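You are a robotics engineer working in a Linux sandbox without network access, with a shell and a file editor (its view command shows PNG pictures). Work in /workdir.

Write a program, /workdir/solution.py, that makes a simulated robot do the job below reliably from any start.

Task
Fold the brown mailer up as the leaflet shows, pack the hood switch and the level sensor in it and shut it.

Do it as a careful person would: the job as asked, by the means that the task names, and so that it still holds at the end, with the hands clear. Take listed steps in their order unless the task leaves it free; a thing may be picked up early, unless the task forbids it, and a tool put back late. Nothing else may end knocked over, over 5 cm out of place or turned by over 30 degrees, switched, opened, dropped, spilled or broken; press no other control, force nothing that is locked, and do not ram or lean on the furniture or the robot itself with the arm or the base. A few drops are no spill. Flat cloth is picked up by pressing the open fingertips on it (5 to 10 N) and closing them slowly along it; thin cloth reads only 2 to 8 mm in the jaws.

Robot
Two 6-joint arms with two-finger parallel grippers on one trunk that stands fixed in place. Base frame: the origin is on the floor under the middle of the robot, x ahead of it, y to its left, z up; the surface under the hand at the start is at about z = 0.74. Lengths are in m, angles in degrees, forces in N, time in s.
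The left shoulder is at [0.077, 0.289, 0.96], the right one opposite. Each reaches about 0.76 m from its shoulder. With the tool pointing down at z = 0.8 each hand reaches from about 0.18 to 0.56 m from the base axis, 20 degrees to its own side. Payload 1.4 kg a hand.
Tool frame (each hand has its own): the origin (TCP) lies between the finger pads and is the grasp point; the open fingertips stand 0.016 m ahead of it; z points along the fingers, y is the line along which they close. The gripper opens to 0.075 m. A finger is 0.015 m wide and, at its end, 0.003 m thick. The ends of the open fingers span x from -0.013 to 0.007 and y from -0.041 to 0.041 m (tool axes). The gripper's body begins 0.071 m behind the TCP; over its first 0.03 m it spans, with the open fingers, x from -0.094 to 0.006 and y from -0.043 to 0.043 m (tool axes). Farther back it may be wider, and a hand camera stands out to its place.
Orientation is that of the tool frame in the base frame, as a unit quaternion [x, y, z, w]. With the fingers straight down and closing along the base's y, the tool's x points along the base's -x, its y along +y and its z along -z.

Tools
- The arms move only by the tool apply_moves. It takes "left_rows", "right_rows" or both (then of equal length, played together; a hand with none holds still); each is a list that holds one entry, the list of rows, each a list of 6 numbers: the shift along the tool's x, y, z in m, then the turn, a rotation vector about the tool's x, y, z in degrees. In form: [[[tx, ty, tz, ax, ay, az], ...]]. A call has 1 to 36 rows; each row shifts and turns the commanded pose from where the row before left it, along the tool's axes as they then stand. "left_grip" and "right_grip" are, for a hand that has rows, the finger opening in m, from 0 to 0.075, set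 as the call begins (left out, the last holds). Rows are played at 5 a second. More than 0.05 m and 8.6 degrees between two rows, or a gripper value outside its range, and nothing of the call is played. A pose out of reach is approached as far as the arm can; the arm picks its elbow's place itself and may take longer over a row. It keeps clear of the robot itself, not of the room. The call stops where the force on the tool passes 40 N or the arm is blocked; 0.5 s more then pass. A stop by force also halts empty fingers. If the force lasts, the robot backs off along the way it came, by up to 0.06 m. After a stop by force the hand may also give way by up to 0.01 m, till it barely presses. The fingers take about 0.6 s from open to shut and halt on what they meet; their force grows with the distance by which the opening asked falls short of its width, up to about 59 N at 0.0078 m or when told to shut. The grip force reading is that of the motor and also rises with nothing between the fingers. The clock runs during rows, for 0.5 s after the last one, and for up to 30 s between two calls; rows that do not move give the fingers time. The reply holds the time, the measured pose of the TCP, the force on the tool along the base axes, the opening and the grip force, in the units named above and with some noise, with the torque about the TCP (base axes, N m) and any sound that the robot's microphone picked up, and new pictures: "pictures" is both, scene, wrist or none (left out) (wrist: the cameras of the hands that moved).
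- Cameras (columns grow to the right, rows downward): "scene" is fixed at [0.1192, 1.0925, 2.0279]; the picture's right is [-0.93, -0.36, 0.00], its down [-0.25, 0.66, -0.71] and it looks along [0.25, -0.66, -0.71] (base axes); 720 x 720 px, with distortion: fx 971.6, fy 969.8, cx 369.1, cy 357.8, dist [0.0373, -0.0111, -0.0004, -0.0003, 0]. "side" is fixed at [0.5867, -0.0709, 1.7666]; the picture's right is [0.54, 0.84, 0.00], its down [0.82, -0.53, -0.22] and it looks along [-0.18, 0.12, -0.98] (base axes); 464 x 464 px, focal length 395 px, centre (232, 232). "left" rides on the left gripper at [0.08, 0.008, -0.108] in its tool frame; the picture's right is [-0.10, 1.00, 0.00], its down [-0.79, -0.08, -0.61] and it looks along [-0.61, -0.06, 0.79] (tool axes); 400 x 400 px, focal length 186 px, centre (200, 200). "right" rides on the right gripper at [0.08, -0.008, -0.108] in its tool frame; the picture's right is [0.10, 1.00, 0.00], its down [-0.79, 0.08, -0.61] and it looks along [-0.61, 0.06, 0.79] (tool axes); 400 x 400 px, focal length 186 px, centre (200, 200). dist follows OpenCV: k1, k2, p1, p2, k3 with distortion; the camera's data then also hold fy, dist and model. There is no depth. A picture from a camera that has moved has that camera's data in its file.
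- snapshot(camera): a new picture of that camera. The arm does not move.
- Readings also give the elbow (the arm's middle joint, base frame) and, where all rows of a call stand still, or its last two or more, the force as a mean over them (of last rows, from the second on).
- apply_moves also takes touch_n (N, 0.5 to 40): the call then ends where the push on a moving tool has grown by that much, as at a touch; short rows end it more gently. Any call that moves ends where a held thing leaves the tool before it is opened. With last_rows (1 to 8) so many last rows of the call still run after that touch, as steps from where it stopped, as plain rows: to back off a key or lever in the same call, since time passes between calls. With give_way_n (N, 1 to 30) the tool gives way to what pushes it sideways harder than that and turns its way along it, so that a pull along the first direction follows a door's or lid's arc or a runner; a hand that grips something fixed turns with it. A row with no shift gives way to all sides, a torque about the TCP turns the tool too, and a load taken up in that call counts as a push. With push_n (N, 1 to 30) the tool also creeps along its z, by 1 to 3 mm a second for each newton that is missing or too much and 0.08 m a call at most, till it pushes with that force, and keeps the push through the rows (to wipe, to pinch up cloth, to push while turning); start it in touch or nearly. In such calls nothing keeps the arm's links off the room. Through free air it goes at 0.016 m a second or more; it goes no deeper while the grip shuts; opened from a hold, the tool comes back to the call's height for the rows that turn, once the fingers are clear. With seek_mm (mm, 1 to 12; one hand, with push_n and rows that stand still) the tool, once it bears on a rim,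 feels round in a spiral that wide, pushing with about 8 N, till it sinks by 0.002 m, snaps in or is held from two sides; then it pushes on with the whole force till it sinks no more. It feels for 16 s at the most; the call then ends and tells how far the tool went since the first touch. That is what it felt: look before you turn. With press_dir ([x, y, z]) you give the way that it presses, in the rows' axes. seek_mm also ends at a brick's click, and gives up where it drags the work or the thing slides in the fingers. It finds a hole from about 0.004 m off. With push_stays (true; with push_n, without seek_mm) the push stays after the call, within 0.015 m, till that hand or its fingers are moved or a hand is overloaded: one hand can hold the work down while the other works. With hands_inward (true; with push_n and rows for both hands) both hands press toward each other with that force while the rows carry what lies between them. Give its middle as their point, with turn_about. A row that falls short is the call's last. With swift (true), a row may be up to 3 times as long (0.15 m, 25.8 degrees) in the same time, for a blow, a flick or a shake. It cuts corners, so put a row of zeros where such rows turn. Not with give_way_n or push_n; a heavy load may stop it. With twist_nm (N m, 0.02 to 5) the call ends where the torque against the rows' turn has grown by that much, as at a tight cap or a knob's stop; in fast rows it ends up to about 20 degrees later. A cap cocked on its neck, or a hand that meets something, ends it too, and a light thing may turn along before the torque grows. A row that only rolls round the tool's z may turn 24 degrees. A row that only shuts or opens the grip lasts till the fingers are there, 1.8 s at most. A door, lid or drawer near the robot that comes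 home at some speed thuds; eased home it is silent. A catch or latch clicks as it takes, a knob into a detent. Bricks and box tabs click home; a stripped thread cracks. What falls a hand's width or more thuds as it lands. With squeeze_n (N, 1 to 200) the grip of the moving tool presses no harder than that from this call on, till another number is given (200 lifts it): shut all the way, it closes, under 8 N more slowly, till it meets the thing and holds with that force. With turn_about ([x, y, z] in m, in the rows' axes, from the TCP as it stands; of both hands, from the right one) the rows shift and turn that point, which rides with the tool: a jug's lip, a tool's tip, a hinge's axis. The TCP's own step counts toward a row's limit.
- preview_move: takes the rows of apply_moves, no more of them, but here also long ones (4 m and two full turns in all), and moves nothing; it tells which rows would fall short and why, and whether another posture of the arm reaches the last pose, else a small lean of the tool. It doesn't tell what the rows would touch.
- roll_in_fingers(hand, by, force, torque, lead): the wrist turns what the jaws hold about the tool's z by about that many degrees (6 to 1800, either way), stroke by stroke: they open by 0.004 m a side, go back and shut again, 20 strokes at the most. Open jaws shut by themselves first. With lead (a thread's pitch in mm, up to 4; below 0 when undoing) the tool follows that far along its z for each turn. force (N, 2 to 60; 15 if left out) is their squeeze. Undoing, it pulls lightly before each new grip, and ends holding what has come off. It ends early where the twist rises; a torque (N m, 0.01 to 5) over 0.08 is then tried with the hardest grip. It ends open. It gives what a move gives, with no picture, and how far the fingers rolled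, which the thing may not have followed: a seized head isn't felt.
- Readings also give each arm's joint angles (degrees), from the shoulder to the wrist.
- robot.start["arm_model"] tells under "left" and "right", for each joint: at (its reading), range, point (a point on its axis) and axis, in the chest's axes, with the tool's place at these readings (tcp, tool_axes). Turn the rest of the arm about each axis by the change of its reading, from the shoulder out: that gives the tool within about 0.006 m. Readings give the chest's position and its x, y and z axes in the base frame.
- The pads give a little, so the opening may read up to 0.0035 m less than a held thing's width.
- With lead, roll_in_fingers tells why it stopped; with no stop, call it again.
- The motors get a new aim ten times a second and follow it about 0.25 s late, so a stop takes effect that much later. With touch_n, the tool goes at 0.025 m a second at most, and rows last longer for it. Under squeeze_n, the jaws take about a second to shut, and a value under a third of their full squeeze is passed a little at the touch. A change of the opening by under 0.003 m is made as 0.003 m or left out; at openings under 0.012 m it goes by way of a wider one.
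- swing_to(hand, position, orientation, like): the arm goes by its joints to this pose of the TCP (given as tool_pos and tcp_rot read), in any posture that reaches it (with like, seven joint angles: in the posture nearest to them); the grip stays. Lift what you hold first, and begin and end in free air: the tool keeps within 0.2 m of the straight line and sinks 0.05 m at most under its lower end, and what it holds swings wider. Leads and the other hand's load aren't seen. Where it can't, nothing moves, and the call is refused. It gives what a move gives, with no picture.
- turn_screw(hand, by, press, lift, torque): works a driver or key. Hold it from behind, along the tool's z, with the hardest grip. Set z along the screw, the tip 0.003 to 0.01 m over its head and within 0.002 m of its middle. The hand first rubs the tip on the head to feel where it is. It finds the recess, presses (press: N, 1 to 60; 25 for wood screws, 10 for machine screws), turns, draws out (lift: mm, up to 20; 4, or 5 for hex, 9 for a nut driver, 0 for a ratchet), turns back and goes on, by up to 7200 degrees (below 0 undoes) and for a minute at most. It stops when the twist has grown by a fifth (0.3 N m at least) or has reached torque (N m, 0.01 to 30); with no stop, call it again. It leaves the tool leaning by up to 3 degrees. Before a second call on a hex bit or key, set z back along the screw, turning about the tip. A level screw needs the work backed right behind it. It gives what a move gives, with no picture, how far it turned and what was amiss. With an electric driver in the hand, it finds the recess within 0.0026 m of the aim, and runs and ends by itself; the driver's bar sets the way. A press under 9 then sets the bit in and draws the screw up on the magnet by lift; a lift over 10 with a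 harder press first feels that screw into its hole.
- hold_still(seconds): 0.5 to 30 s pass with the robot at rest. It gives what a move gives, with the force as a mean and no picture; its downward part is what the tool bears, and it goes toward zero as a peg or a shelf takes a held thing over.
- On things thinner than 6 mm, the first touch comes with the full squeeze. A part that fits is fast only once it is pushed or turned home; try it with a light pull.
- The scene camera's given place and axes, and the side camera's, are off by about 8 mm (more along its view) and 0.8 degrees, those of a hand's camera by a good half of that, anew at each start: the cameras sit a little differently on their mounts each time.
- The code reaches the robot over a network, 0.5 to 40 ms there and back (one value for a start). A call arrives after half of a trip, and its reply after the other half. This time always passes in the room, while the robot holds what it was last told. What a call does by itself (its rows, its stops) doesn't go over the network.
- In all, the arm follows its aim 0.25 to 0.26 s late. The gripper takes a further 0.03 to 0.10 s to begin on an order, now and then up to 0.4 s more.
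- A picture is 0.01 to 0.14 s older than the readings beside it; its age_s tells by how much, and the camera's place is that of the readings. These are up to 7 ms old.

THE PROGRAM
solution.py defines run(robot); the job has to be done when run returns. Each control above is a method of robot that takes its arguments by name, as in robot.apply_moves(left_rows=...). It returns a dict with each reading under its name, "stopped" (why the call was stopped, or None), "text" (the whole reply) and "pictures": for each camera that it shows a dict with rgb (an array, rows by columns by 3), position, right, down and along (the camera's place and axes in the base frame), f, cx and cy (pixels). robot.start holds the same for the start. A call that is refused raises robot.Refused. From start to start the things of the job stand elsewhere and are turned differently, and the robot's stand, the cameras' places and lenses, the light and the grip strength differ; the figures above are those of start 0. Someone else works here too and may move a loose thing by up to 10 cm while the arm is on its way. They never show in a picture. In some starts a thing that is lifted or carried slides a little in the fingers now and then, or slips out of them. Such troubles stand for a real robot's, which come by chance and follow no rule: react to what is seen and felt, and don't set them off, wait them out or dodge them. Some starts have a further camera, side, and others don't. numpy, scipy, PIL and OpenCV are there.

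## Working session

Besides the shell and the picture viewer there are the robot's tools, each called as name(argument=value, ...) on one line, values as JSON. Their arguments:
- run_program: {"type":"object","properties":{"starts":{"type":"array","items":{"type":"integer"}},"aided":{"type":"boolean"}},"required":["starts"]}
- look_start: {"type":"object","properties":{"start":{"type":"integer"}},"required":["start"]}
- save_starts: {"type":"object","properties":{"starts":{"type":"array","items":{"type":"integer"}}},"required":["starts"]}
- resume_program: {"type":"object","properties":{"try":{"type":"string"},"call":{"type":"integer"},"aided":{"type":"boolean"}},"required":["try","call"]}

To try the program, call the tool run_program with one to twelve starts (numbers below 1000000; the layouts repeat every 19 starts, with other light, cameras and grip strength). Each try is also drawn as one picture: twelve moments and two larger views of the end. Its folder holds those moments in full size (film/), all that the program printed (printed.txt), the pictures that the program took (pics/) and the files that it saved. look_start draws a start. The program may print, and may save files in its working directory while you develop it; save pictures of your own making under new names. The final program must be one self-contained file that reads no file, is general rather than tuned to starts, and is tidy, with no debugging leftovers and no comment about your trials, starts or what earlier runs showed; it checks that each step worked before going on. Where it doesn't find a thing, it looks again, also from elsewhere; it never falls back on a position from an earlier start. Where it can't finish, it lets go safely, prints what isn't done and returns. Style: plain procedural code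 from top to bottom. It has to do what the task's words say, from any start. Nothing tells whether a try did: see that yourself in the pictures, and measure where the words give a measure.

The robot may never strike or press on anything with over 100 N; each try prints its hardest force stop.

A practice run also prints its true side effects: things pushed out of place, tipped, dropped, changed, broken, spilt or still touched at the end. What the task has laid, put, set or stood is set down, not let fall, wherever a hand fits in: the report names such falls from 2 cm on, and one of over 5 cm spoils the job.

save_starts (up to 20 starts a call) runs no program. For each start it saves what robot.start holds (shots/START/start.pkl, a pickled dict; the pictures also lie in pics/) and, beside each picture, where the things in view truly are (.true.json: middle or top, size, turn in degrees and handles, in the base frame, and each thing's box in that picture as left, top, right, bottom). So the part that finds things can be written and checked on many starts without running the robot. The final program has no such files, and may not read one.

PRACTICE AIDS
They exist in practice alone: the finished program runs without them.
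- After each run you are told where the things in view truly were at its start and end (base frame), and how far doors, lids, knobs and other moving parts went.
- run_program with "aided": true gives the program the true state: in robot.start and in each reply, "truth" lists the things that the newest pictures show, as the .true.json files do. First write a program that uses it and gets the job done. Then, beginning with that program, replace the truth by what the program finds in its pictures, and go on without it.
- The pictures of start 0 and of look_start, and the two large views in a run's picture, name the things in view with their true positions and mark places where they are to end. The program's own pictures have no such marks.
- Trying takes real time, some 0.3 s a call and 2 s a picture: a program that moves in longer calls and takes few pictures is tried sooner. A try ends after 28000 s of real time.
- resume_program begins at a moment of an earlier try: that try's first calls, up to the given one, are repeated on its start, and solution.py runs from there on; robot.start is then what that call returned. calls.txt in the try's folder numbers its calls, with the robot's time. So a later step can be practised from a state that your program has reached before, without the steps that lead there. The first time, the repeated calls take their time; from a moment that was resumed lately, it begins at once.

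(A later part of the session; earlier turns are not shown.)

resume_program(try="runs/027_start13", call=86, aided=true)

```text
start 13: the program ran to its end; ended at 204 s after 33 calls; force stops 0; side effects: returns box front is still touched; picture: runs/029_start13/film.png
truly, at the start (base frame, m): brown mailer middle [0.34, -0.037, 0.741], turned -93.0 degrees; hood switch middle [0.396, 0.359, 0.748], turned -58.0 degrees; brown mailer inside top [0.344, -0.037, 0.743], turned -93.0 degrees; level sensor middle [0.442, -0.24, 0.748], turned -94.0 degrees; brown mailer right wall top middle [0.332, -0.184, 0.741], turned to -0.0 degrees (shut 90.0, open 0.0); brown mailer right outer wall middle [0.334, -0.153, 0.741], turned to -0.0 degrees (shut 90.0, open 0.0); brown mailer right inner wall middle [0.331, -0.214, 0.741], turned to -0.0 degrees (shut 90.0, open 0.0); brown mailer right back ear middle [0.409, -0.147, 0.741], turned to 0.0 degrees (shut 90.0, open 0.0); brown mailer right front ear middle [0.259, -0.139, 0.741], turned to -0.0 degrees (shut 90.0, open 0.0); brown mailer right lid wing middle [0.486, -0.142, 0.741], turned to 0.0 degrees (shut 90.0, open 0.0); brown mailer back wall middle [0.417, -0.041, 0.741], turned to -0.0 degrees (shut 90.0, open 0.0); brown mailer left front ear middle [0.271, 0.073, 0.741], turned to -0.0 degrees (shut 90.0, open 0.0); brown mailer front wall middle [0.264, -0.033, 0.741], turned to 0.0 degrees (shut 90.0, open 0.0); brown mailer left outer wall middle [0.346, 0.079, 0.741], turned to -0.0 degrees (shut 90.0, open 0.0); brown mailer left wall top middle [0.348, 0.11, 0.741], turned to -0.0 degrees (shut 90.0, open 0.0); brown mailer left inner wall middle [0.349, 0.139, 0.741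], turned to -0.0 degrees (shut 90.0, open 0.0)
truly, at the end (base frame, m): brown mailer middle [0.363, 0.029, 0.758], turned -84.0 degrees; hood switch middle [0.396, 0.359, 0.748], turned -58.0 degrees; brown mailer inside top [0.367, 0.03, 0.758], turned -84.0 degrees; level sensor middle [0.442, -0.24, 0.748], turned -94.0 degrees; brown mailer left front ear middle [0.305, 0.13, 0.801], turned to -1.4 degrees (shut 90.0, open 0.0); brown mailer front wall middle [0.316, 0.025, 0.802], turned to 69.5 degrees (shut 90.0, open 0.0); brown mailer left outer wall middle [0.351, 0.145, 0.758], turned to 0.0 degrees (shut 90.0, open 0.0); brown mailer left wall top middle [0.348, 0.175, 0.758], turned to 0.0 degrees (shut 90.0, open 0.0); brown mailer left inner wall middle [0.344, 0.205, 0.758], turned to -0.0 degrees (shut 90.0, open 0.0); brown mailer left back ear middle [0.423, 0.142, 0.744], turned to 0.1 degrees (shut 90.0, open 0.0); brown mailer back wall middle [0.436, 0.037, 0.744], turned to 24.4 degrees (shut 90.0, open 0.0); brown mailer right front ear middle [0.326, -0.081, 0.801], turned to -1.4 degrees (shut 90.0, open 0.0); brown mailer right outer wall middle [0.374, -0.086, 0.758], turned to 0.5 degrees (shut 90.0, open 0.0); brown mailer left lid wing middle [0.5, 0.139, 0.758], turned to 24.9 degrees (shut 90.0, open 0.0); brown mailer right wall top middle [0.378, -0.117, 0.759], turned to 0.0 degrees (shut 90.0, open 0.0); brown mailer right back ear middle [0.445, -0.069, 0.744], turned to 0.0 degrees (shut 90.0, open 0.0)
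truly, parts that move: brown mailer right wall top turns from 90 (shut) to 0 (open) degrees: -0 at the start, -0 to 0.1 on the way, 0 at the end; brown mailer right outer wall turns from 90 (shut) to 0 (open) degrees: -0 at the start, -0 to 1 on the way, 0.5 at the end; brown mailer right inner wall turns from 90 (shut) to 0 (open) degrees: -0 at the start, -0 to -0 on the way, -0 at the end; brown mailer right back ear turns from 90 (shut) to 0 (open) degrees: 0 at the start, 0 to 0 on the way, 0 at the end; brown mailer right front ear turns from 90 (shut) to 0 (open) degrees: -0 at the start, -1.7 to -0 on the way, -1.4 at the end; brown mailer right lid wing turns from 90 (shut) to 0 (open) degrees: 0 at the start, 0 to 0 on the way, 0 at the end; brown mailer back wall turns from 90 (shut) to 0 (open) degrees: -0 at the start, -0 to 24.7 on the way, 24.4 at the end; brown mailer left front ear turns from 90 (shut) to 0 (open) degrees: -0 at the start, -1.7 to -0 on the way, -1.4 at the end
#91 M[376, 21, 742],-83.0,t0 F=16 B=24 lw=25
w69.5 f5.6 [-106.4   39.7    1. ] [-36.9  40.   -0.2]
[-101.9   38.9   12.4] [-35.8  39.1   1.4] w67.0 f10.7 0 F=27 B=24 lw=25?
[-98.4  38.5  21.5] [-38.   38.5   2.2] w63.4 f8.2 0 F=37 B=24 lw=25?
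[-92.7  39.   29.3] [-37.6  39.4   2.6] w61.2 f6.7 0 F=48 B=24 lw=25?
[-85.   40.4  31.8] [-43.1  40.7   3.1] w50.8 f13.5 0 F=47 B=24 lid=-1 lw=25?
#101 M[384, 22, 741],-84.0,t0 F=23 B=24 lid=-1? lw=25
w2.9 f32.5 F[-2.2  2.6  4.6] M[ 0.09 -0.18  0.08] #104 M[391, 16, 742],-81.0,t0 F=54 B=24 lo=0 lid=-1? lw=25
75 err [-1. -2. -3. -1.  1.  1.] M0.41 w2.9 f33.4 0 F=73 B=24 lo=0 lw=25 0
90 err [-0. -0. -3. -0.  1.  1.] M0.48 w2.9 f33.1 0 F=89 B=24 lo=0 lw=25 0
58 err [-5.  0. -2.  0.  1. -0.] M0.00 w2.9 f33.0 0 F=57 B=24 lw=25 0
#108 M[379, 19, 749],-84.0,t9 F=44 B=24 lw=25
#109 M[380, 19, 754],-84.0,t14 F=44 B=24 lw=25
w2.2 f31.9 F[-2.9  3.9  3.9] M[0.06 0.08 0.1 ] #112 M[374, 16, 745],-83.0,t4 F=57 B=24 lw=25
90 err [-13.   3. -11.   0.   4.   0.] M0.48 w2.2 f31.9 0 F=92 B=24 ro=1 lw=25 0
115 err [-13.   4. -11.   1.   3.   0.] M0.60 w2.2 f32.1 0 F=118 B=25 ro=1 lw=25 0
135 err [-9.  1. -8.  1.  2.  0.] M0.69 w2.2 f31.7 0 F=136 B=25 lfe=-2 rfe=-2 lw=25 0
72 err [-17.  10.  -9.   1.   4.  -0.] M0.00 w2.2 f32.0 0 F=76 B=25 lfe=-1 rfe=-1 ro=0 lw=25 0
#117 M[359, 29, 742],-84.0,t0 F=70 B=25 lfe=-1 rfe=-1 ro=0 lw=25
#118 M[363, 29, 758],-84.0,t20 F=70 B=24 lfe=-1 rfe=-1 ro=0 lw=25
#119 M[363, 29, 758],-84.0,t20 F=70 B=24 lfe=-1 rfe=-1 ro=0 lw=25
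```

```bash
cd /workdir; ls; ls my; wc -l my/*.py; cat my/core.py
```

```text
my
pics
runs
shots
solution.py
start0
__pycache__
a.png
an1.py
an2.py
an3.py
an4.py
an5.py
an6.py
an7.py
avg.npy
b.png
blank.py
box.py
cal.pkl
calib.py
cam.py
core.py
design.py
feas.py
geo1.py
lib.py
mont.py
ops.py
plot.py
top.py
ws.py
    9 my/an1.py
   16 my/an2.py
   28 my/an3.py
   15 my/an4.py
   18 my/an5.py
   32 my/an6.py
   25 my/an7.py
   71 my/blank.py
  112 my/box.py
   64 my/calib.py
   21 my/cam.py
  156 my/core.py
   53 my/design.py
   41 my/feas.py
   16 my/geo1.py
  128 my/lib.py
   12 my/mont.py
  115 my/ops.py
   19 my/plot.py
   15 my/top.py
    9 my/ws.py
  975 total
import numpy as np, cv2, pickle, time, json
from types import SimpleNamespace
from scipy.spatial.transform import Rotation as Rot
from scipy.ndimage import map_coordinates
np.set_printoptions(precision=4,suppress=True,linewidth=170)
HANDS=('left','right'); SIDE={'left':1,'right':-1}
JOINTS=[0,1,3,4,5,6]
STIFF=np.array([80,80,80,10,10,10.])
PLAY=np.radians([0.15,0.09,0.02,0.09,0.09,0.08])
DOWN=np.diag([-1.,1,-1])
S=SimpleNamespace(dry=False,log=[],cmds=[])
class Stuck(Exception): pass
def pose(p=(0,0,0),R=None):
    T=np.eye(4);T[:3,3]=p
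    if R is not None: T[:3,:3]=R
    return T
def inv(T):
    R=T[:3,:3].T;return pose(-R@T[:3,3],R)
def rv(v): return cv2.Rodrigues(np.asarray(v,float))[0]
def logR(R): return Rot.from_matrix(R).as_rotvec()
def rx(a): return rv([np.radians(a),0,0])
def ry(a): return rv([0,np.radians(a),0])
def rz(a): return rv([0,0,np.radians(a)])
def tf(T,P): return np.asarray(P)@T[:3,:3].T+T[:3,3]
def unit(v): return np.asarray(v,float)/np.linalg.norm(v)
def gap(A,B): return np.r_[A[:3,3]-B[:3,3],logR(A[:3,:3]@B[:3,:3].T)]
def diff(A,B): return gap(A,B)*np.r_[[1000]*3,[57.3]*3]
def between(A,B,n):
    w=logR(A[:3,:3].T@B[:3,:3])
    return [pose(A[:3,3]+(B[:3,3]-A[:3,3])*k/n,A[:3,:3]@rv(w*k/n)) for k in range(1,n+1)]
def read_pose(r,h): return pose(r[h+'_tool_pos'],Rot.from_quat(r[h+'_tcp_rot']).as_matrix())
def read_arm(start,h):
    m=start['arm_model'][h];c=np.array(start['chest position'])
    ax=np.array(m['axis'])[JOINTS];ax/=np.linalg.norm(ax,axis=1)[:,None]
    K=np.array([np.cross(np.eye(3),a) for a in ax])
    return dict(q0=np.radians(np.array(m['at'])[JOINTS]),lim=np.radians(np.array(m['range'])[JOINTS]),pt=np.array(m['point'])[JOINTS]+c,ax=ax,K=K,K2=K@K,
       T0=pose(np.array(m['tcp'])+c,Rot.from_matrix(np.array(m['tool_axes']).T).as_matrix()))
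def chain(h,q):
    A=S.arm[h];a=(q-A['q0'])[:,None,None];Rs=np.eye(3)+np.sin(a)*A['K']+(1-np.cos(a))*A['K2']
    R=np.eye(3);t=np.zeros(3);ps=np.empty((6,3));ax=np.empty((6,3))
    for i in range(6):
        ps[i]=R@A['pt'][i]+t;ax[i]=R@A['ax'][i];R=R@Rs[i];t=ps[i]-R@A['pt'][i]
    T=pose(t,R)@A['T0']
    return T,np.vstack([np.cross(ax,T[:3,3]-ps).T,ax.T]),ps
def fk(h,q): return chain(h,q)[0]
WEIGHT=np.r_[1,1,1,.2,.2,.2]
def ik(h,T,q=None):
    A=S.arm[h];q=np.radians([20,30,90,50,90,0.]) if q is None else q
    for _ in range(40):
        F,Jm,_p=chain(h,q)
        e=np.r_[T[:3,3]-F[:3,3],cv2.Rodrigues(T[:3,:3]@F[:3,:3].T)[0].ravel()]*WEIGHT
        if np.linalg.norm(e)<2e-5: break
        Jm=Jm*WEIGHT[:,None]
        d=np.linalg.solve(Jm.T@Jm+2e-5*np.eye(6),Jm.T@e)
        q=np.clip(q+d*min(1,0.4/max(abs(d))),A['lim'][:,0],A['lim'][:,1])
    return q,np.linalg.norm(e)
def band(h,q):
    T,Jm,ps=chain(h,q);ax=Jm[3:].T;m=T[:3,3]-0.1*T[:3,2]-0.04*T[:3,0]
    lev=lambda j,p: ax[j,1]*(p-ps[j])[0]-ax[j,0]*(p-ps[j])[1]
    g2=0.9*lev(1,ps[2])+0.8*lev(1,ps[3])+1.2*lev(1,m);g3=0.8*lev(2,ps[3])+1.2*lev(2,m)
    w=[0.44,0.5+1.25*abs(g2),0.6+1.0*abs(g3),1.15+4*abs(lev(3,m)),1.03+4*abs(lev(4,m)),0.95]
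    return np.radians(w),np.radians([0,-0.1-0.15*g2,-0.18,0,0,0])
def take(r):
    S.n+=1;S.r=r
    for h in HANDS:
        q=ik(h,read_pose(r,h),np.radians(np.array(r[h+'_joint angles'])[JOINTS]))[0]
        S.read[h]=q;S.lag[h]=ik(h,S.cmd[h],q)[0]-q
        w,o=band(h,q);S.slack[h]=-PLAY*np.clip((S.lag[h]-o)/w,-1,1)
    if 'truth' in r: S.truth.update({t['name'].replace('brown mailer ',''):dict(t,n=S.n) for t in r['truth']})
    if S.n>0: keep()
def keep():
    import os;os.makedirs('st',exist_ok=True)
    d={k:v for k,v in vars(S).items() if k not in('robot','log','dry','cmds')};d['r']={k:v for k,v in S.r.items() if k not in('pictures','truth')}
    pickle.dump(d,open(f'st/{S.n}.pkl','wb'))
def joints(h): return S.read[h]+S.off[h]+S.slack[h]
def tool(h): return fk(h,joints(h))
def begin(robot):
    S.robot=robot;r=robot.start;S.n=-1;S.truth={}
    S.arm={h:read_arm(r,h) for h in HANDS};S.cmd={h:read_pose(r,h) for h in HANDS}
    S.off={h:np.zeros(6) for h in HANDS};S.read={};S.lag={};S.slack={};S.mount={};S.goal={}
    for h in HANDS: S.mount[h]=inv(read_pose(r,h))@cam_pose(r['pictures'][h])
    take(r)
def swing(h,T):
    r=S.robot.swing_to(hand=h,position=T[:3,3].tolist(),orientation=Rot.from_matrix(T[:3,:3]).as_quat().tolist());S.cmd[h]=T;take(r)
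def to_row(A,B):
    D=inv(A)@B;return np.r_[D[:3,3],np.degrees(logR(D[:3,:3]))].tolist()
def play(P,**kw):
    if S.dry:
        for h in P:
            S.cmds+=[(h,T,kw.get(h+'_grip',S.r[h+'_gripper_width'])) for T in P[h]]
            if h in S.goal: S.read[h]=ik(h,S.goal[h][0],joints(h))[0]-S.off[h];S.slack[h]=0*S.off[h]
            S.cmd[h]=P[h][-1]
            if h+'_grip' in kw: S.r[h+'_gripper_width']=kw[h+'_grip']
        return True
    N=max(len(v) for v in P.values());pics=kw.pop('pictures',None)
    P={h:v+[v[-1]]*(N-len(v)) for h,v in P.items()}
    for i in range(0,N,36):
        a=dict(kw)
        for h in P:
            seq=[S.cmd[h]]+P[h][i:i+36]
            a[h+'_rows']=[[to_row(x,y) for x,y in zip(seq,seq[1:])]];S.cmd[h]=seq[-1]
        if pics and i+36>=N: a['pictures']=pics
        r=S.robot.apply_moves(**a)
        bad=r['stopped'] or 'out of reach' in r['text']
        if bad:
            print('STOPPED',S.n+1,r['stopped'],[l for l in r['text'].split('\n') if 'out of reach' in l])
            for h in P: S.cmd[h]=read_pose(r,h)
        take(r)
        if 'out of reach' in r['text']: raise Stuck('reach')
        for k in r:
            if 'sound' in k or 'heard' in k: print('SOUND',S.n,k,r[k])
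        if bad: return False
    return True
def aims(h,way,step,turn):
    """way: poses, or (pose, force) pairs."""
    q=joints(h);cur=fk(h,q);w,o=band(h,q);f0=S.goal.get(h,(None,np.zeros(6)))[1];f0=np.r_[f0,np.zeros(6-len(f0))]
    d=np.clip((S.lag[h]-o-chain(h,q)[1].T@f0/STIFF)/w,-1,1);out=[];prev=S.cmd[h]
    for item in way:
        T,f=item if isinstance(item,tuple) else (item,np.zeros(6));f=np.r_[f,np.zeros(6-len(f))]
        e=diff(T,cur);m=max(1,int(np.ceil(max(np.linalg.norm(e[:3])/1000/step,np.linalg.norm(e[3:])/turn,np.linalg.norm(f-f0)/3))))
        for i,X in enumerate(between(cur,T,m)):
            b,err=ik(h,X,q)
            if err>1e-3: raise Stuck('IK %s %.4f %s'%(h,err,np.degrees(b).round()))
            S.log.append((h,b,X))
            w,o=band(h,b);k=np.clip(abs(b-q)/np.radians(0.12),0,1);d=(1-k)*d+k*np.sign(b-q);q=b
            load=chain(h,b)[1].T@(f0+(f-f0)*(i+1)/m)/STIFF
            X=fk(h,b-S.off[h]+o+(w+PLAY)*d+load);e=diff(X,prev)
            out+=between(prev,X,int(max(np.linalg.norm(e[:3])/48,np.linalg.norm(e[3:])/8.4))+1);prev=X
        cur=T;f0=f
    S.goal[h]=(cur,f0)
    return out
def go(left=None,right=None,step=0.025,turn=6,rest=1,**kw):
    P={h:aims(h,t if isinstance(t,list) else [t],step,turn) for h,t in(('left',left),('right',right)) if t is not None}
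    return play({h:v+[v[-1]]*rest for h,v in P.items()},**kw)
def grip(h,w,n=3,**kw): return play({h:[S.cmd[h]]*n},**{h+'_grip':w},**kw)
def let_go(h,w,n=3):
    """Takes the load off the arm and opens the fingers where they stand."""
    X=fk(h,S.read[h]+band(h,joints(h))[1]);e=diff(X,S.cmd[h]);S.goal[h]=(tool(h),np.zeros(6))
    P=between(S.cmd[h],X,int(max(np.linalg.norm(e[:3])/48,np.linalg.norm(e[3:])/8.4))+1)
    return play({h:P+[X]*n},**{h+'_grip':min(w,.075)},squeeze_n=200)
def cam_pose(p): return pose(p['position'],Rot.from_matrix(np.c_[p['right'],p['down'],p['along']]).as_matrix())
def snap(c):
    if S.dry: return
    r=S.robot.snapshot(camera=c);S.n+=1
    if 'truth' in r: S.truth.update({t['name'].replace('brown mailer ',''):dict(t,n=S.n) for t in r['truth']})
    p=dict(r['pictures'][c]);p['T']=tool(c)@S.mount[c] if c in HANDS else cam_pose(p)
    keep()
    return p
def checkpoint(name=''):
    pickle.dump({k:v for k,v in vars(S).items() if k!='robot'},open(f'state_{S.n}.pkl','wb'));print('CHECKPOINT',S.n,name,'t',S.r['time_s'])
def restore(robot,f):
    vars(S).update(pickle.load(open('/workdir/runs/'+f,'rb')));S.robot=robot
SHORT={'front wall':'F','back wall':'B','left front ear':'lfe','right front ear':'rfe','left back ear':'lbe','right back ear':'rbe','left outer wall':'lo','left wall top':'lt','left inner wall':'li','right outer wall':'ro','right wall top':'rt','right inner wall':'ri','lid':'lid','left lid wing':'lw','right lid wing':'rw','tuck flap':'tuck'}
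def angles():
    m=S.truth.get('brown mailer',{});
    return '#%d M%s,%s,t%s '%(S.n,[round(x*1000) for x in m.get('centre',[])],m.get('yaw'),m.get('tilt'))+' '.join('%s=%.0f%s'%(s,S.truth[k]['now'],'' if S.truth[k]['n']>=S.n else '?') for k,s in SHORT.items() if k in S.truth and abs(S.truth[k]['now'])>0.4)
```

```bash
cd /workdir; cat my/calib.py; cat my/box.py
```

```text
from core import *
from blank import fitflat, tips_in_cam, tip_px
TIP=np.array([0.0063,0,0.0157])
def calibrate(M,views):
    """views: hand -> list of (q, picture, blank in camera)."""
    prior=np.r_[np.radians([1,1,1,2,2,2.5]),[.005]*3,np.radians([.5]*3)];prior=np.r_[prior,prior,.03,.03,.002,.1]
    x=np.zeros(28);M0=M.copy();mount0=dict(S.mount)
    tips={}
    for h in HANDS:
        t=[tips_in_cam(p,p['rgb'].mean(2),mount0[h][1,:3],0.0796) for q,p,T in views[h]]
        tips[h]=np.median([a for a,e in t if e<0.0025],0)
    def res(x):
        M=pose(M0[:3,3]+x[24:27],rz(np.degrees(x[27]))@M0[:3,:3]);out=[x/prior];E=[]
        for i,h in enumerate(HANDS):
            y=x[12*i:12*i+12];X=mount0[h]@pose(y[6:9],rv(y[9:12]))
            for q,p,T in views[h]:
                e=gap(fk(h,q+y[:6]),M@inv(T)@inv(X));out.append(e/np.r_[[.0007]*3,[.003]*3]);E.append(e)
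            out.append((tf(X,tips[h])-TIP)/0.0005)
        return np.concatenate(out),M,np.array(E)
    for it in range(4):
        r=res(x)[0];J=np.stack([(res(x+np.eye(28)[k]*1e-5)[0]-r)/1e-5 for k in range(28)],1)
        w=1/(1+(r/3)**2) if it>1 else np.ones(len(r))
        x=x-np.linalg.solve((J.T*w)@J,(J.T*w)@r)
    r,M,E=res(x)
    for i,h in enumerate(HANDS):
        y=x[12*i:12*i+12];S.off[h]=y[:6];S.mount[h]=mount0[h]@pose(y[6:9],rv(y[9:12]))
        print(h,'off',np.degrees(y[:6]).round(1),'cam',(y[6:9]*1000).round(1))
    print('calib rms',(E.std(0)*np.r_[[1000]*3,[57.3]*3]).round(2),'M',M[:3,3],np.degrees(logR(M[:3,:3]))[2])
    return M
PARK={h:pose([0.3,SIDE[h]*0.36,0.93],DOWN) for h in HANDS}
def setup(robot):
    begin(robot)
    m=S.truth['brown mailer'];M=pose([*m['centre'][:2],0.7428],rz(m['yaw']+90))
    for h in HANDS: swing(h,PARK[h])
    views={}
    for h in HANDS:
        s=SIDE[h];views[h]=[]
        for p,az,le,ro in(([-.02,.10,.13],80,15,0),([-.02,.12,.09],45,15,-20),([0,.04,.1],60,5,20),([-.04,.0,.12],20,10,0),([0.0,.08,.1],0,10,-25)):
            T=pose(M[:3,3]+np.array(p)*[1,s,1],rz(-s*az)@ry(-le)@rx(s*ro)@DOWN)
            go(**{h:T},step=0.035,turn=7.5,rest=2);p=snap(h)
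            B,k,e=fitflat(p,inv(p['T'])@M,(30,25,20,15,8,4,3,2,2))
            if k>100 and e<0.4: views[h].append((joints(h),p,B))
            else: print('bad view',k,e)
        go(**{h:PARK[h]},step=0.04,turn=8)
    S.M=calibrate(M,views);S.M[2,3]-=0.0028
    checkpoint('calibrated')
def at(p,R,tip=(0,0,0.016)):
    """Tool pose (base frame) with that tool point at p of the mailer frame."""
    return S.M@pose(np.asarray(p,float)-R@np.asarray(tip),R)
def where(h,tip=(0,0,0.016)): return (tf(inv(S.M)@tool(h),tip)*1000).round(1)

def push(p,R,tip,f):
    """Pose with a force (mailer frame) that acts at that tool point."""
    T=at(p,R,tip);F=S.M[:3,:3]@np.asarray(f,float)
    return T,np.r_[F,np.cross(T[:3,:3]@np.asarray(tip),F)]
def state(h): return 'w%.1f f%.1f'%(S.r[h+'_gripper_width']*1000,S.r[h+'_gripper_force'])
def frame(y,z): y=unit(y);z=unit(z);return np.c_[np.cross(y,z),y,z]
def cs(a): return np.cos(np.radians(a)),np.sin(np.radians(a))
def wrench(T,F=(0,0,0),tip=(0,0,0),M=(0,0,0)):
    F=S.M[:3,:3]@np.asarray(F,float)
    return T,np.r_[F,np.cross(T[:3,:3]@np.asarray(tip,float),F)+S.M[:3,:3]@np.asarray(M,float)]
def true_M():
    m=S.truth['brown mailer'];return pose([*m['centre'][:2],S.M[2,3]],rz(m['yaw']+90))
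def felt(h): return 'F%s M%s'%(np.round(S.r[h+'_contact_force'],1),np.round(S.r[h+'_moment'],2))
from calib import *
X,Y,Z=np.eye(3)
MID=0.0014
PANELS={'front':('base',-X,.049),'back':('base',X,.049),'lid':('back',X,.1042),'tuck':('lid',X,.198)}
for h,s in SIDE.items():
    PANELS.update({h+' front ear':('front',s*Y,.085),h+' back ear':('back',s*Y,.085),h+' wing':('lid',s*Y,.077),
      h+' outer':('base',s*Y,.0882),h+' top':(h+' outer',s*Y,.1432),h+' inner':(h+' top',s*Y,.1502)})
TRUE={'front':'front wall','back':'back wall','lid':'lid','tuck':'tuck flap'}
for h in HANDS: TRUE.update({h+' front ear':h+' front ear',h+' back ear':h+' back ear',h+' wing':h+' lid wing',h+' outer':h+' outer wall',h+' top':h+' wall top',h+' inner':h+' inner wall'})
def panel(name,A):
    if name=='base': return np.eye(4)
    parent,d,r=PANELS[name];R=rv(np.cross(d,Z)*np.radians(A.get(name,0)));p=d*r+Z*MID
    return panel(parent,A)@pose(p-R@p,R)
def axis(name,A): return panel(name,A)[:3,:3]@np.cross(PANELS[name][1],Z)
def grasp(p,z,y,cam,tip=(0,0,.016)):
    R=frame(y,z)
    if R[:,0]@cam<0: R=R@rz(180)
    return pose(np.asarray(p,float)-R@np.asarray(tip),R)
def true_A(): return {k:S.truth[v]['now'] for k,v in TRUE.items() if v in S.truth}
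def tips(h):
    w=S.r[h+'_gripper_width'];return '%s %s'%(where(h,(.004,-w/2,.016)),where(h,(.004,w/2,.016)))
def dry(run,M=None):
    S.dry=True;S.log=[]
    try: run(None)
    except Stuck as e: print('STUCK',e)
    for h in HANDS:
        Q=np.array([q for k,q,T in S.log if k==h])
        if len(Q): L=S.arm[h]['lim'];print(h,'margins',np.degrees(np.minimum(Q-L[:,0],L[:,1]-Q).min(0)).round(),'shelf',round(min(shelf(T,w) for k,T,w in S.cmds if k==h)*1000))

CENTRE={'base':(0,0),'front':(-76.3,0),'back':(76.7,0),'lid':(151.4,0),'tuck':(222.8,0)}
for h,s in SIDE.items(): CENTRE.update({h+' front ear':(-75,106.1*s),h+' back ear':(75,106.1*s),h+' outer':(0,116*s),h+' top':(0,146.8*s),h+' inner':(0,176.8*s),h+' wing':(151.8,96.6*s)})
def truth_pose(truth=None):
    truth=truth or S.truth;n=max(t['n'] for t in truth.values());A={k:truth[v]['now'] for k,v in TRUE.items() if v in truth};P=[];Q=[]
    for k,v in dict(TRUE,base='brown mailer').items():
        if v in truth and truth[v]['n']==n: P.append(tf(panel(k,A),np.r_[CENTRE[k],1.4]/1000)[:2]);Q.append(truth[v]['centre'][:2])
    P=np.array(P);Q=np.array(Q);p=P-P.mean(0);q=Q-Q.mean(0)
    a=np.degrees(np.arctan2((p[:,0]*q[:,1]-p[:,1]*q[:,0]).sum(),(p*q).sum()))
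    return pose([*(Q.mean(0)-rz(a)[:2,:2]@P.mean(0)),.74],rz(a)),A
def sync():
    """Dev: take the mailer's state from the truth."""
    if S.dry: return
    T,A=truth_pose()
    if not hasattr(S,'bias'): S.bias=S.M@inv(T)
    S.M=S.bias@T;S.A=A
def about(p,w): R=rv(w);return pose(p-R@p,R)
def sh(v): return pose(np.asarray(v,float))
def straddle(h,name,side,edge,tilt,cam,lean,press=18,squeeze=12,c=.010,M=.2):
    parent,d,r=PANELS[name];k=np.cross(d,Z);a0=S.A.get(name,0)
    w=min(.075,c+(edge-r)*cs(a0)[0]+.005);p=d*(r-c)+np.asarray(side)+Z*.002
    G=grasp(p+d*w/2,-Z+np.asarray(tilt),d,cam,(.004,0,.016));tip=tf(inv(G),p)
    T=lambda a,dz=0: S.M@sh(Z*dz)@about(p,k*np.radians(a))@G
    go(**{h:T(-2,.03+(edge-r)*cs(a0)[1]),h+'_grip':w},step=.035,turn=8)
    go(**{h:T(-2,.003)},step=.01)
    go(**{h:[wrench(T(-2,-.001),-2*Z,tip),wrench(T(-2,-.001),-press*Z,tip)]},step=.002);print('pressed',tips(h))
    grip(h,0.03,n=7,squeeze_n=squeeze);print(state(h),tips(h))
    for b in np.linspace(0,lean,9)[1:].reshape(4,2):
        go(**{h:[wrench(T(a),-press*Z,tip,k*M*min(1,a/25)) for a in b]},turn=8,rest=0);print(tips(h),state(h),angles().split(',t')[-1])
    snap(h)
    w=min(.075,S.r[h+'_gripper_width']+.008)
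    grip(h,w,n=4,squeeze_n=200)
    go(**{h:[T(lean),S.M@sh((Z*cs(lean)[0]-d*cs(lean)[1])*.01)@inv(S.M)@T(lean),T(lean/2,.06)]});sync();print(angles())
    snap(h)
def fold(h,name,G,a0,a1,opening=.02,squeeze=25,M=.2,N=3,back=.05):
    T=lambda a,s=0: S.M@panel(name,dict(S.A,**{name:a}))@G@sh(-Z*s)
    k=axis(name,S.A)
    go(**{h:T(a0,back),h+'_grip':opening},step=.035,turn=8)
    go(**{h:T(a0)},step=.012);print('at',where(h),angles());snap(h)
    grip(h,0.0,n=7,squeeze_n=squeeze);print(state(h),felt(h),angles())
    for a in a1:
        go(**{h:[wrench(T(b),-N*Z,(0,0,.016),k*M) for b in np.linspace(a0,a,int(abs(a-a0)/6)+2)[1:]]},turn=6);a0=a
        print(a,'err',diff(tool(h),T(a)).round(1),state(h),felt(h),angles())
    snap(h);snap('scene')
    return T
def nip(h,name,side,edge,cam,lean,t=0,press=8,squeeze=18,M=.3,steps=4,roll=-1.5):
    parent,d,r=PANELS[name];k=np.cross(d,Z);r+=.0033;c=.004
    w=c+edge-r+.004;p=d*(r-c)+np.asarray(side)+Z*.002
    G=grasp(p+d*w/2,-Z-unit(cam)*np.tan(np.radians(t)),d,cam,(.002,0,.016));tip=tf(inv(G),p)
    T=lambda a,dz=0: S.M@sh(Z*dz)@about(p,k*np.radians(a))@G
    go(**{h:T(roll,.03),h+'_grip':w},step=.035,turn=8,squeeze_n=200)
    go(**{h:T(roll,.003)},step=.01)
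    go(**{h:[wrench(T(roll,-.001),-2*Z,tip),wrench(T(roll,-.001),-press*Z,tip)]},step=.002);print('pressed',tips(h))
    grip(h,0.03,n=7,squeeze_n=squeeze);print(state(h),tips(h))
    if not S.dry: w=S.r[h+'_gripper_width']
    p=p+d*(c+edge-r+.004-w)/2*[1,1,0];tip=tf(inv(G),p)
    for b in np.linspace(0,lean,2*steps+1)[1:].reshape(steps,2):
        go(**{h:[wrench(T(a),-press*Z,tip,k*M*min(1,a/25)) for a in b]},turn=8,rest=0);print(tips(h),state(h),felt(h),angles().split(',t')[-1])
    snap(h)
    grip(h,w+.01,n=4,squeeze_n=200)
    n=Z*cs(lean)[0]-d*cs(lean)[1]
    go(**{h:[T(lean),S.M@sh(n*.015)@inv(S.M)@T(lean),S.M@sh(-d*.03)@inv(S.M)@T(lean/2,.05)]});sync();print(angles())
    snap(h)
def hand_points(w):
    P=[]
    for s in(-1,1):
        for d in(.012,.03,.05,.07,.087):
            for x in(.006,-.002-.75*d,-.002-.37*d):
                for y in(0,min(.003+.33*d,.024)): P.append([x,s*(w/2+y),.016-d])
    P+=[[x,y,z] for x in(-.094,-.044,.006) for y in(-.043,0,.043) for z in(-.071,-.10)]
    P+=[[x,y,z] for x in(.065,.1) for y in(-.022,.022) for z in(-.128,-.095)]+[[.035,0,-.125]]
    P+=[[-.044+.034*cs(a)[0],.034*cs(a)[1],z] for a in range(0,360,45) for z in(-.14,-.18,-.22)]
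    return np.array(P)
def room(h,T,w,q=None):
    """Joint margin (degrees), clearance over the table and from the shelf (mm)."""
    q,e=ik(h,T,q);L=S.arm[h]['lim'];m=np.degrees(np.minimum(q-L[:,0],L[:,1]-q)).min() if e<5e-4 else -1000*e
    P=tf(T,hand_points(w));shelf=np.maximum(P[:,0]-.165,np.maximum(P[:,2]-.86,.79-P[:,2])).min()
    return np.array([m,(P[:,2].min()-.74)*1000,shelf*1000]),q
def along(h,poses,w):
    q=None;out=[]
    for T in poses: m,q=room(h,T,w,q);out.append(m)
    return np.min(out,0)
def shelf(T,w):
    P=tf(T,hand_points(w));return np.maximum(P[:,0]-.165,np.maximum(P[:,2]-.86,.79-P[:,2])).min()
```

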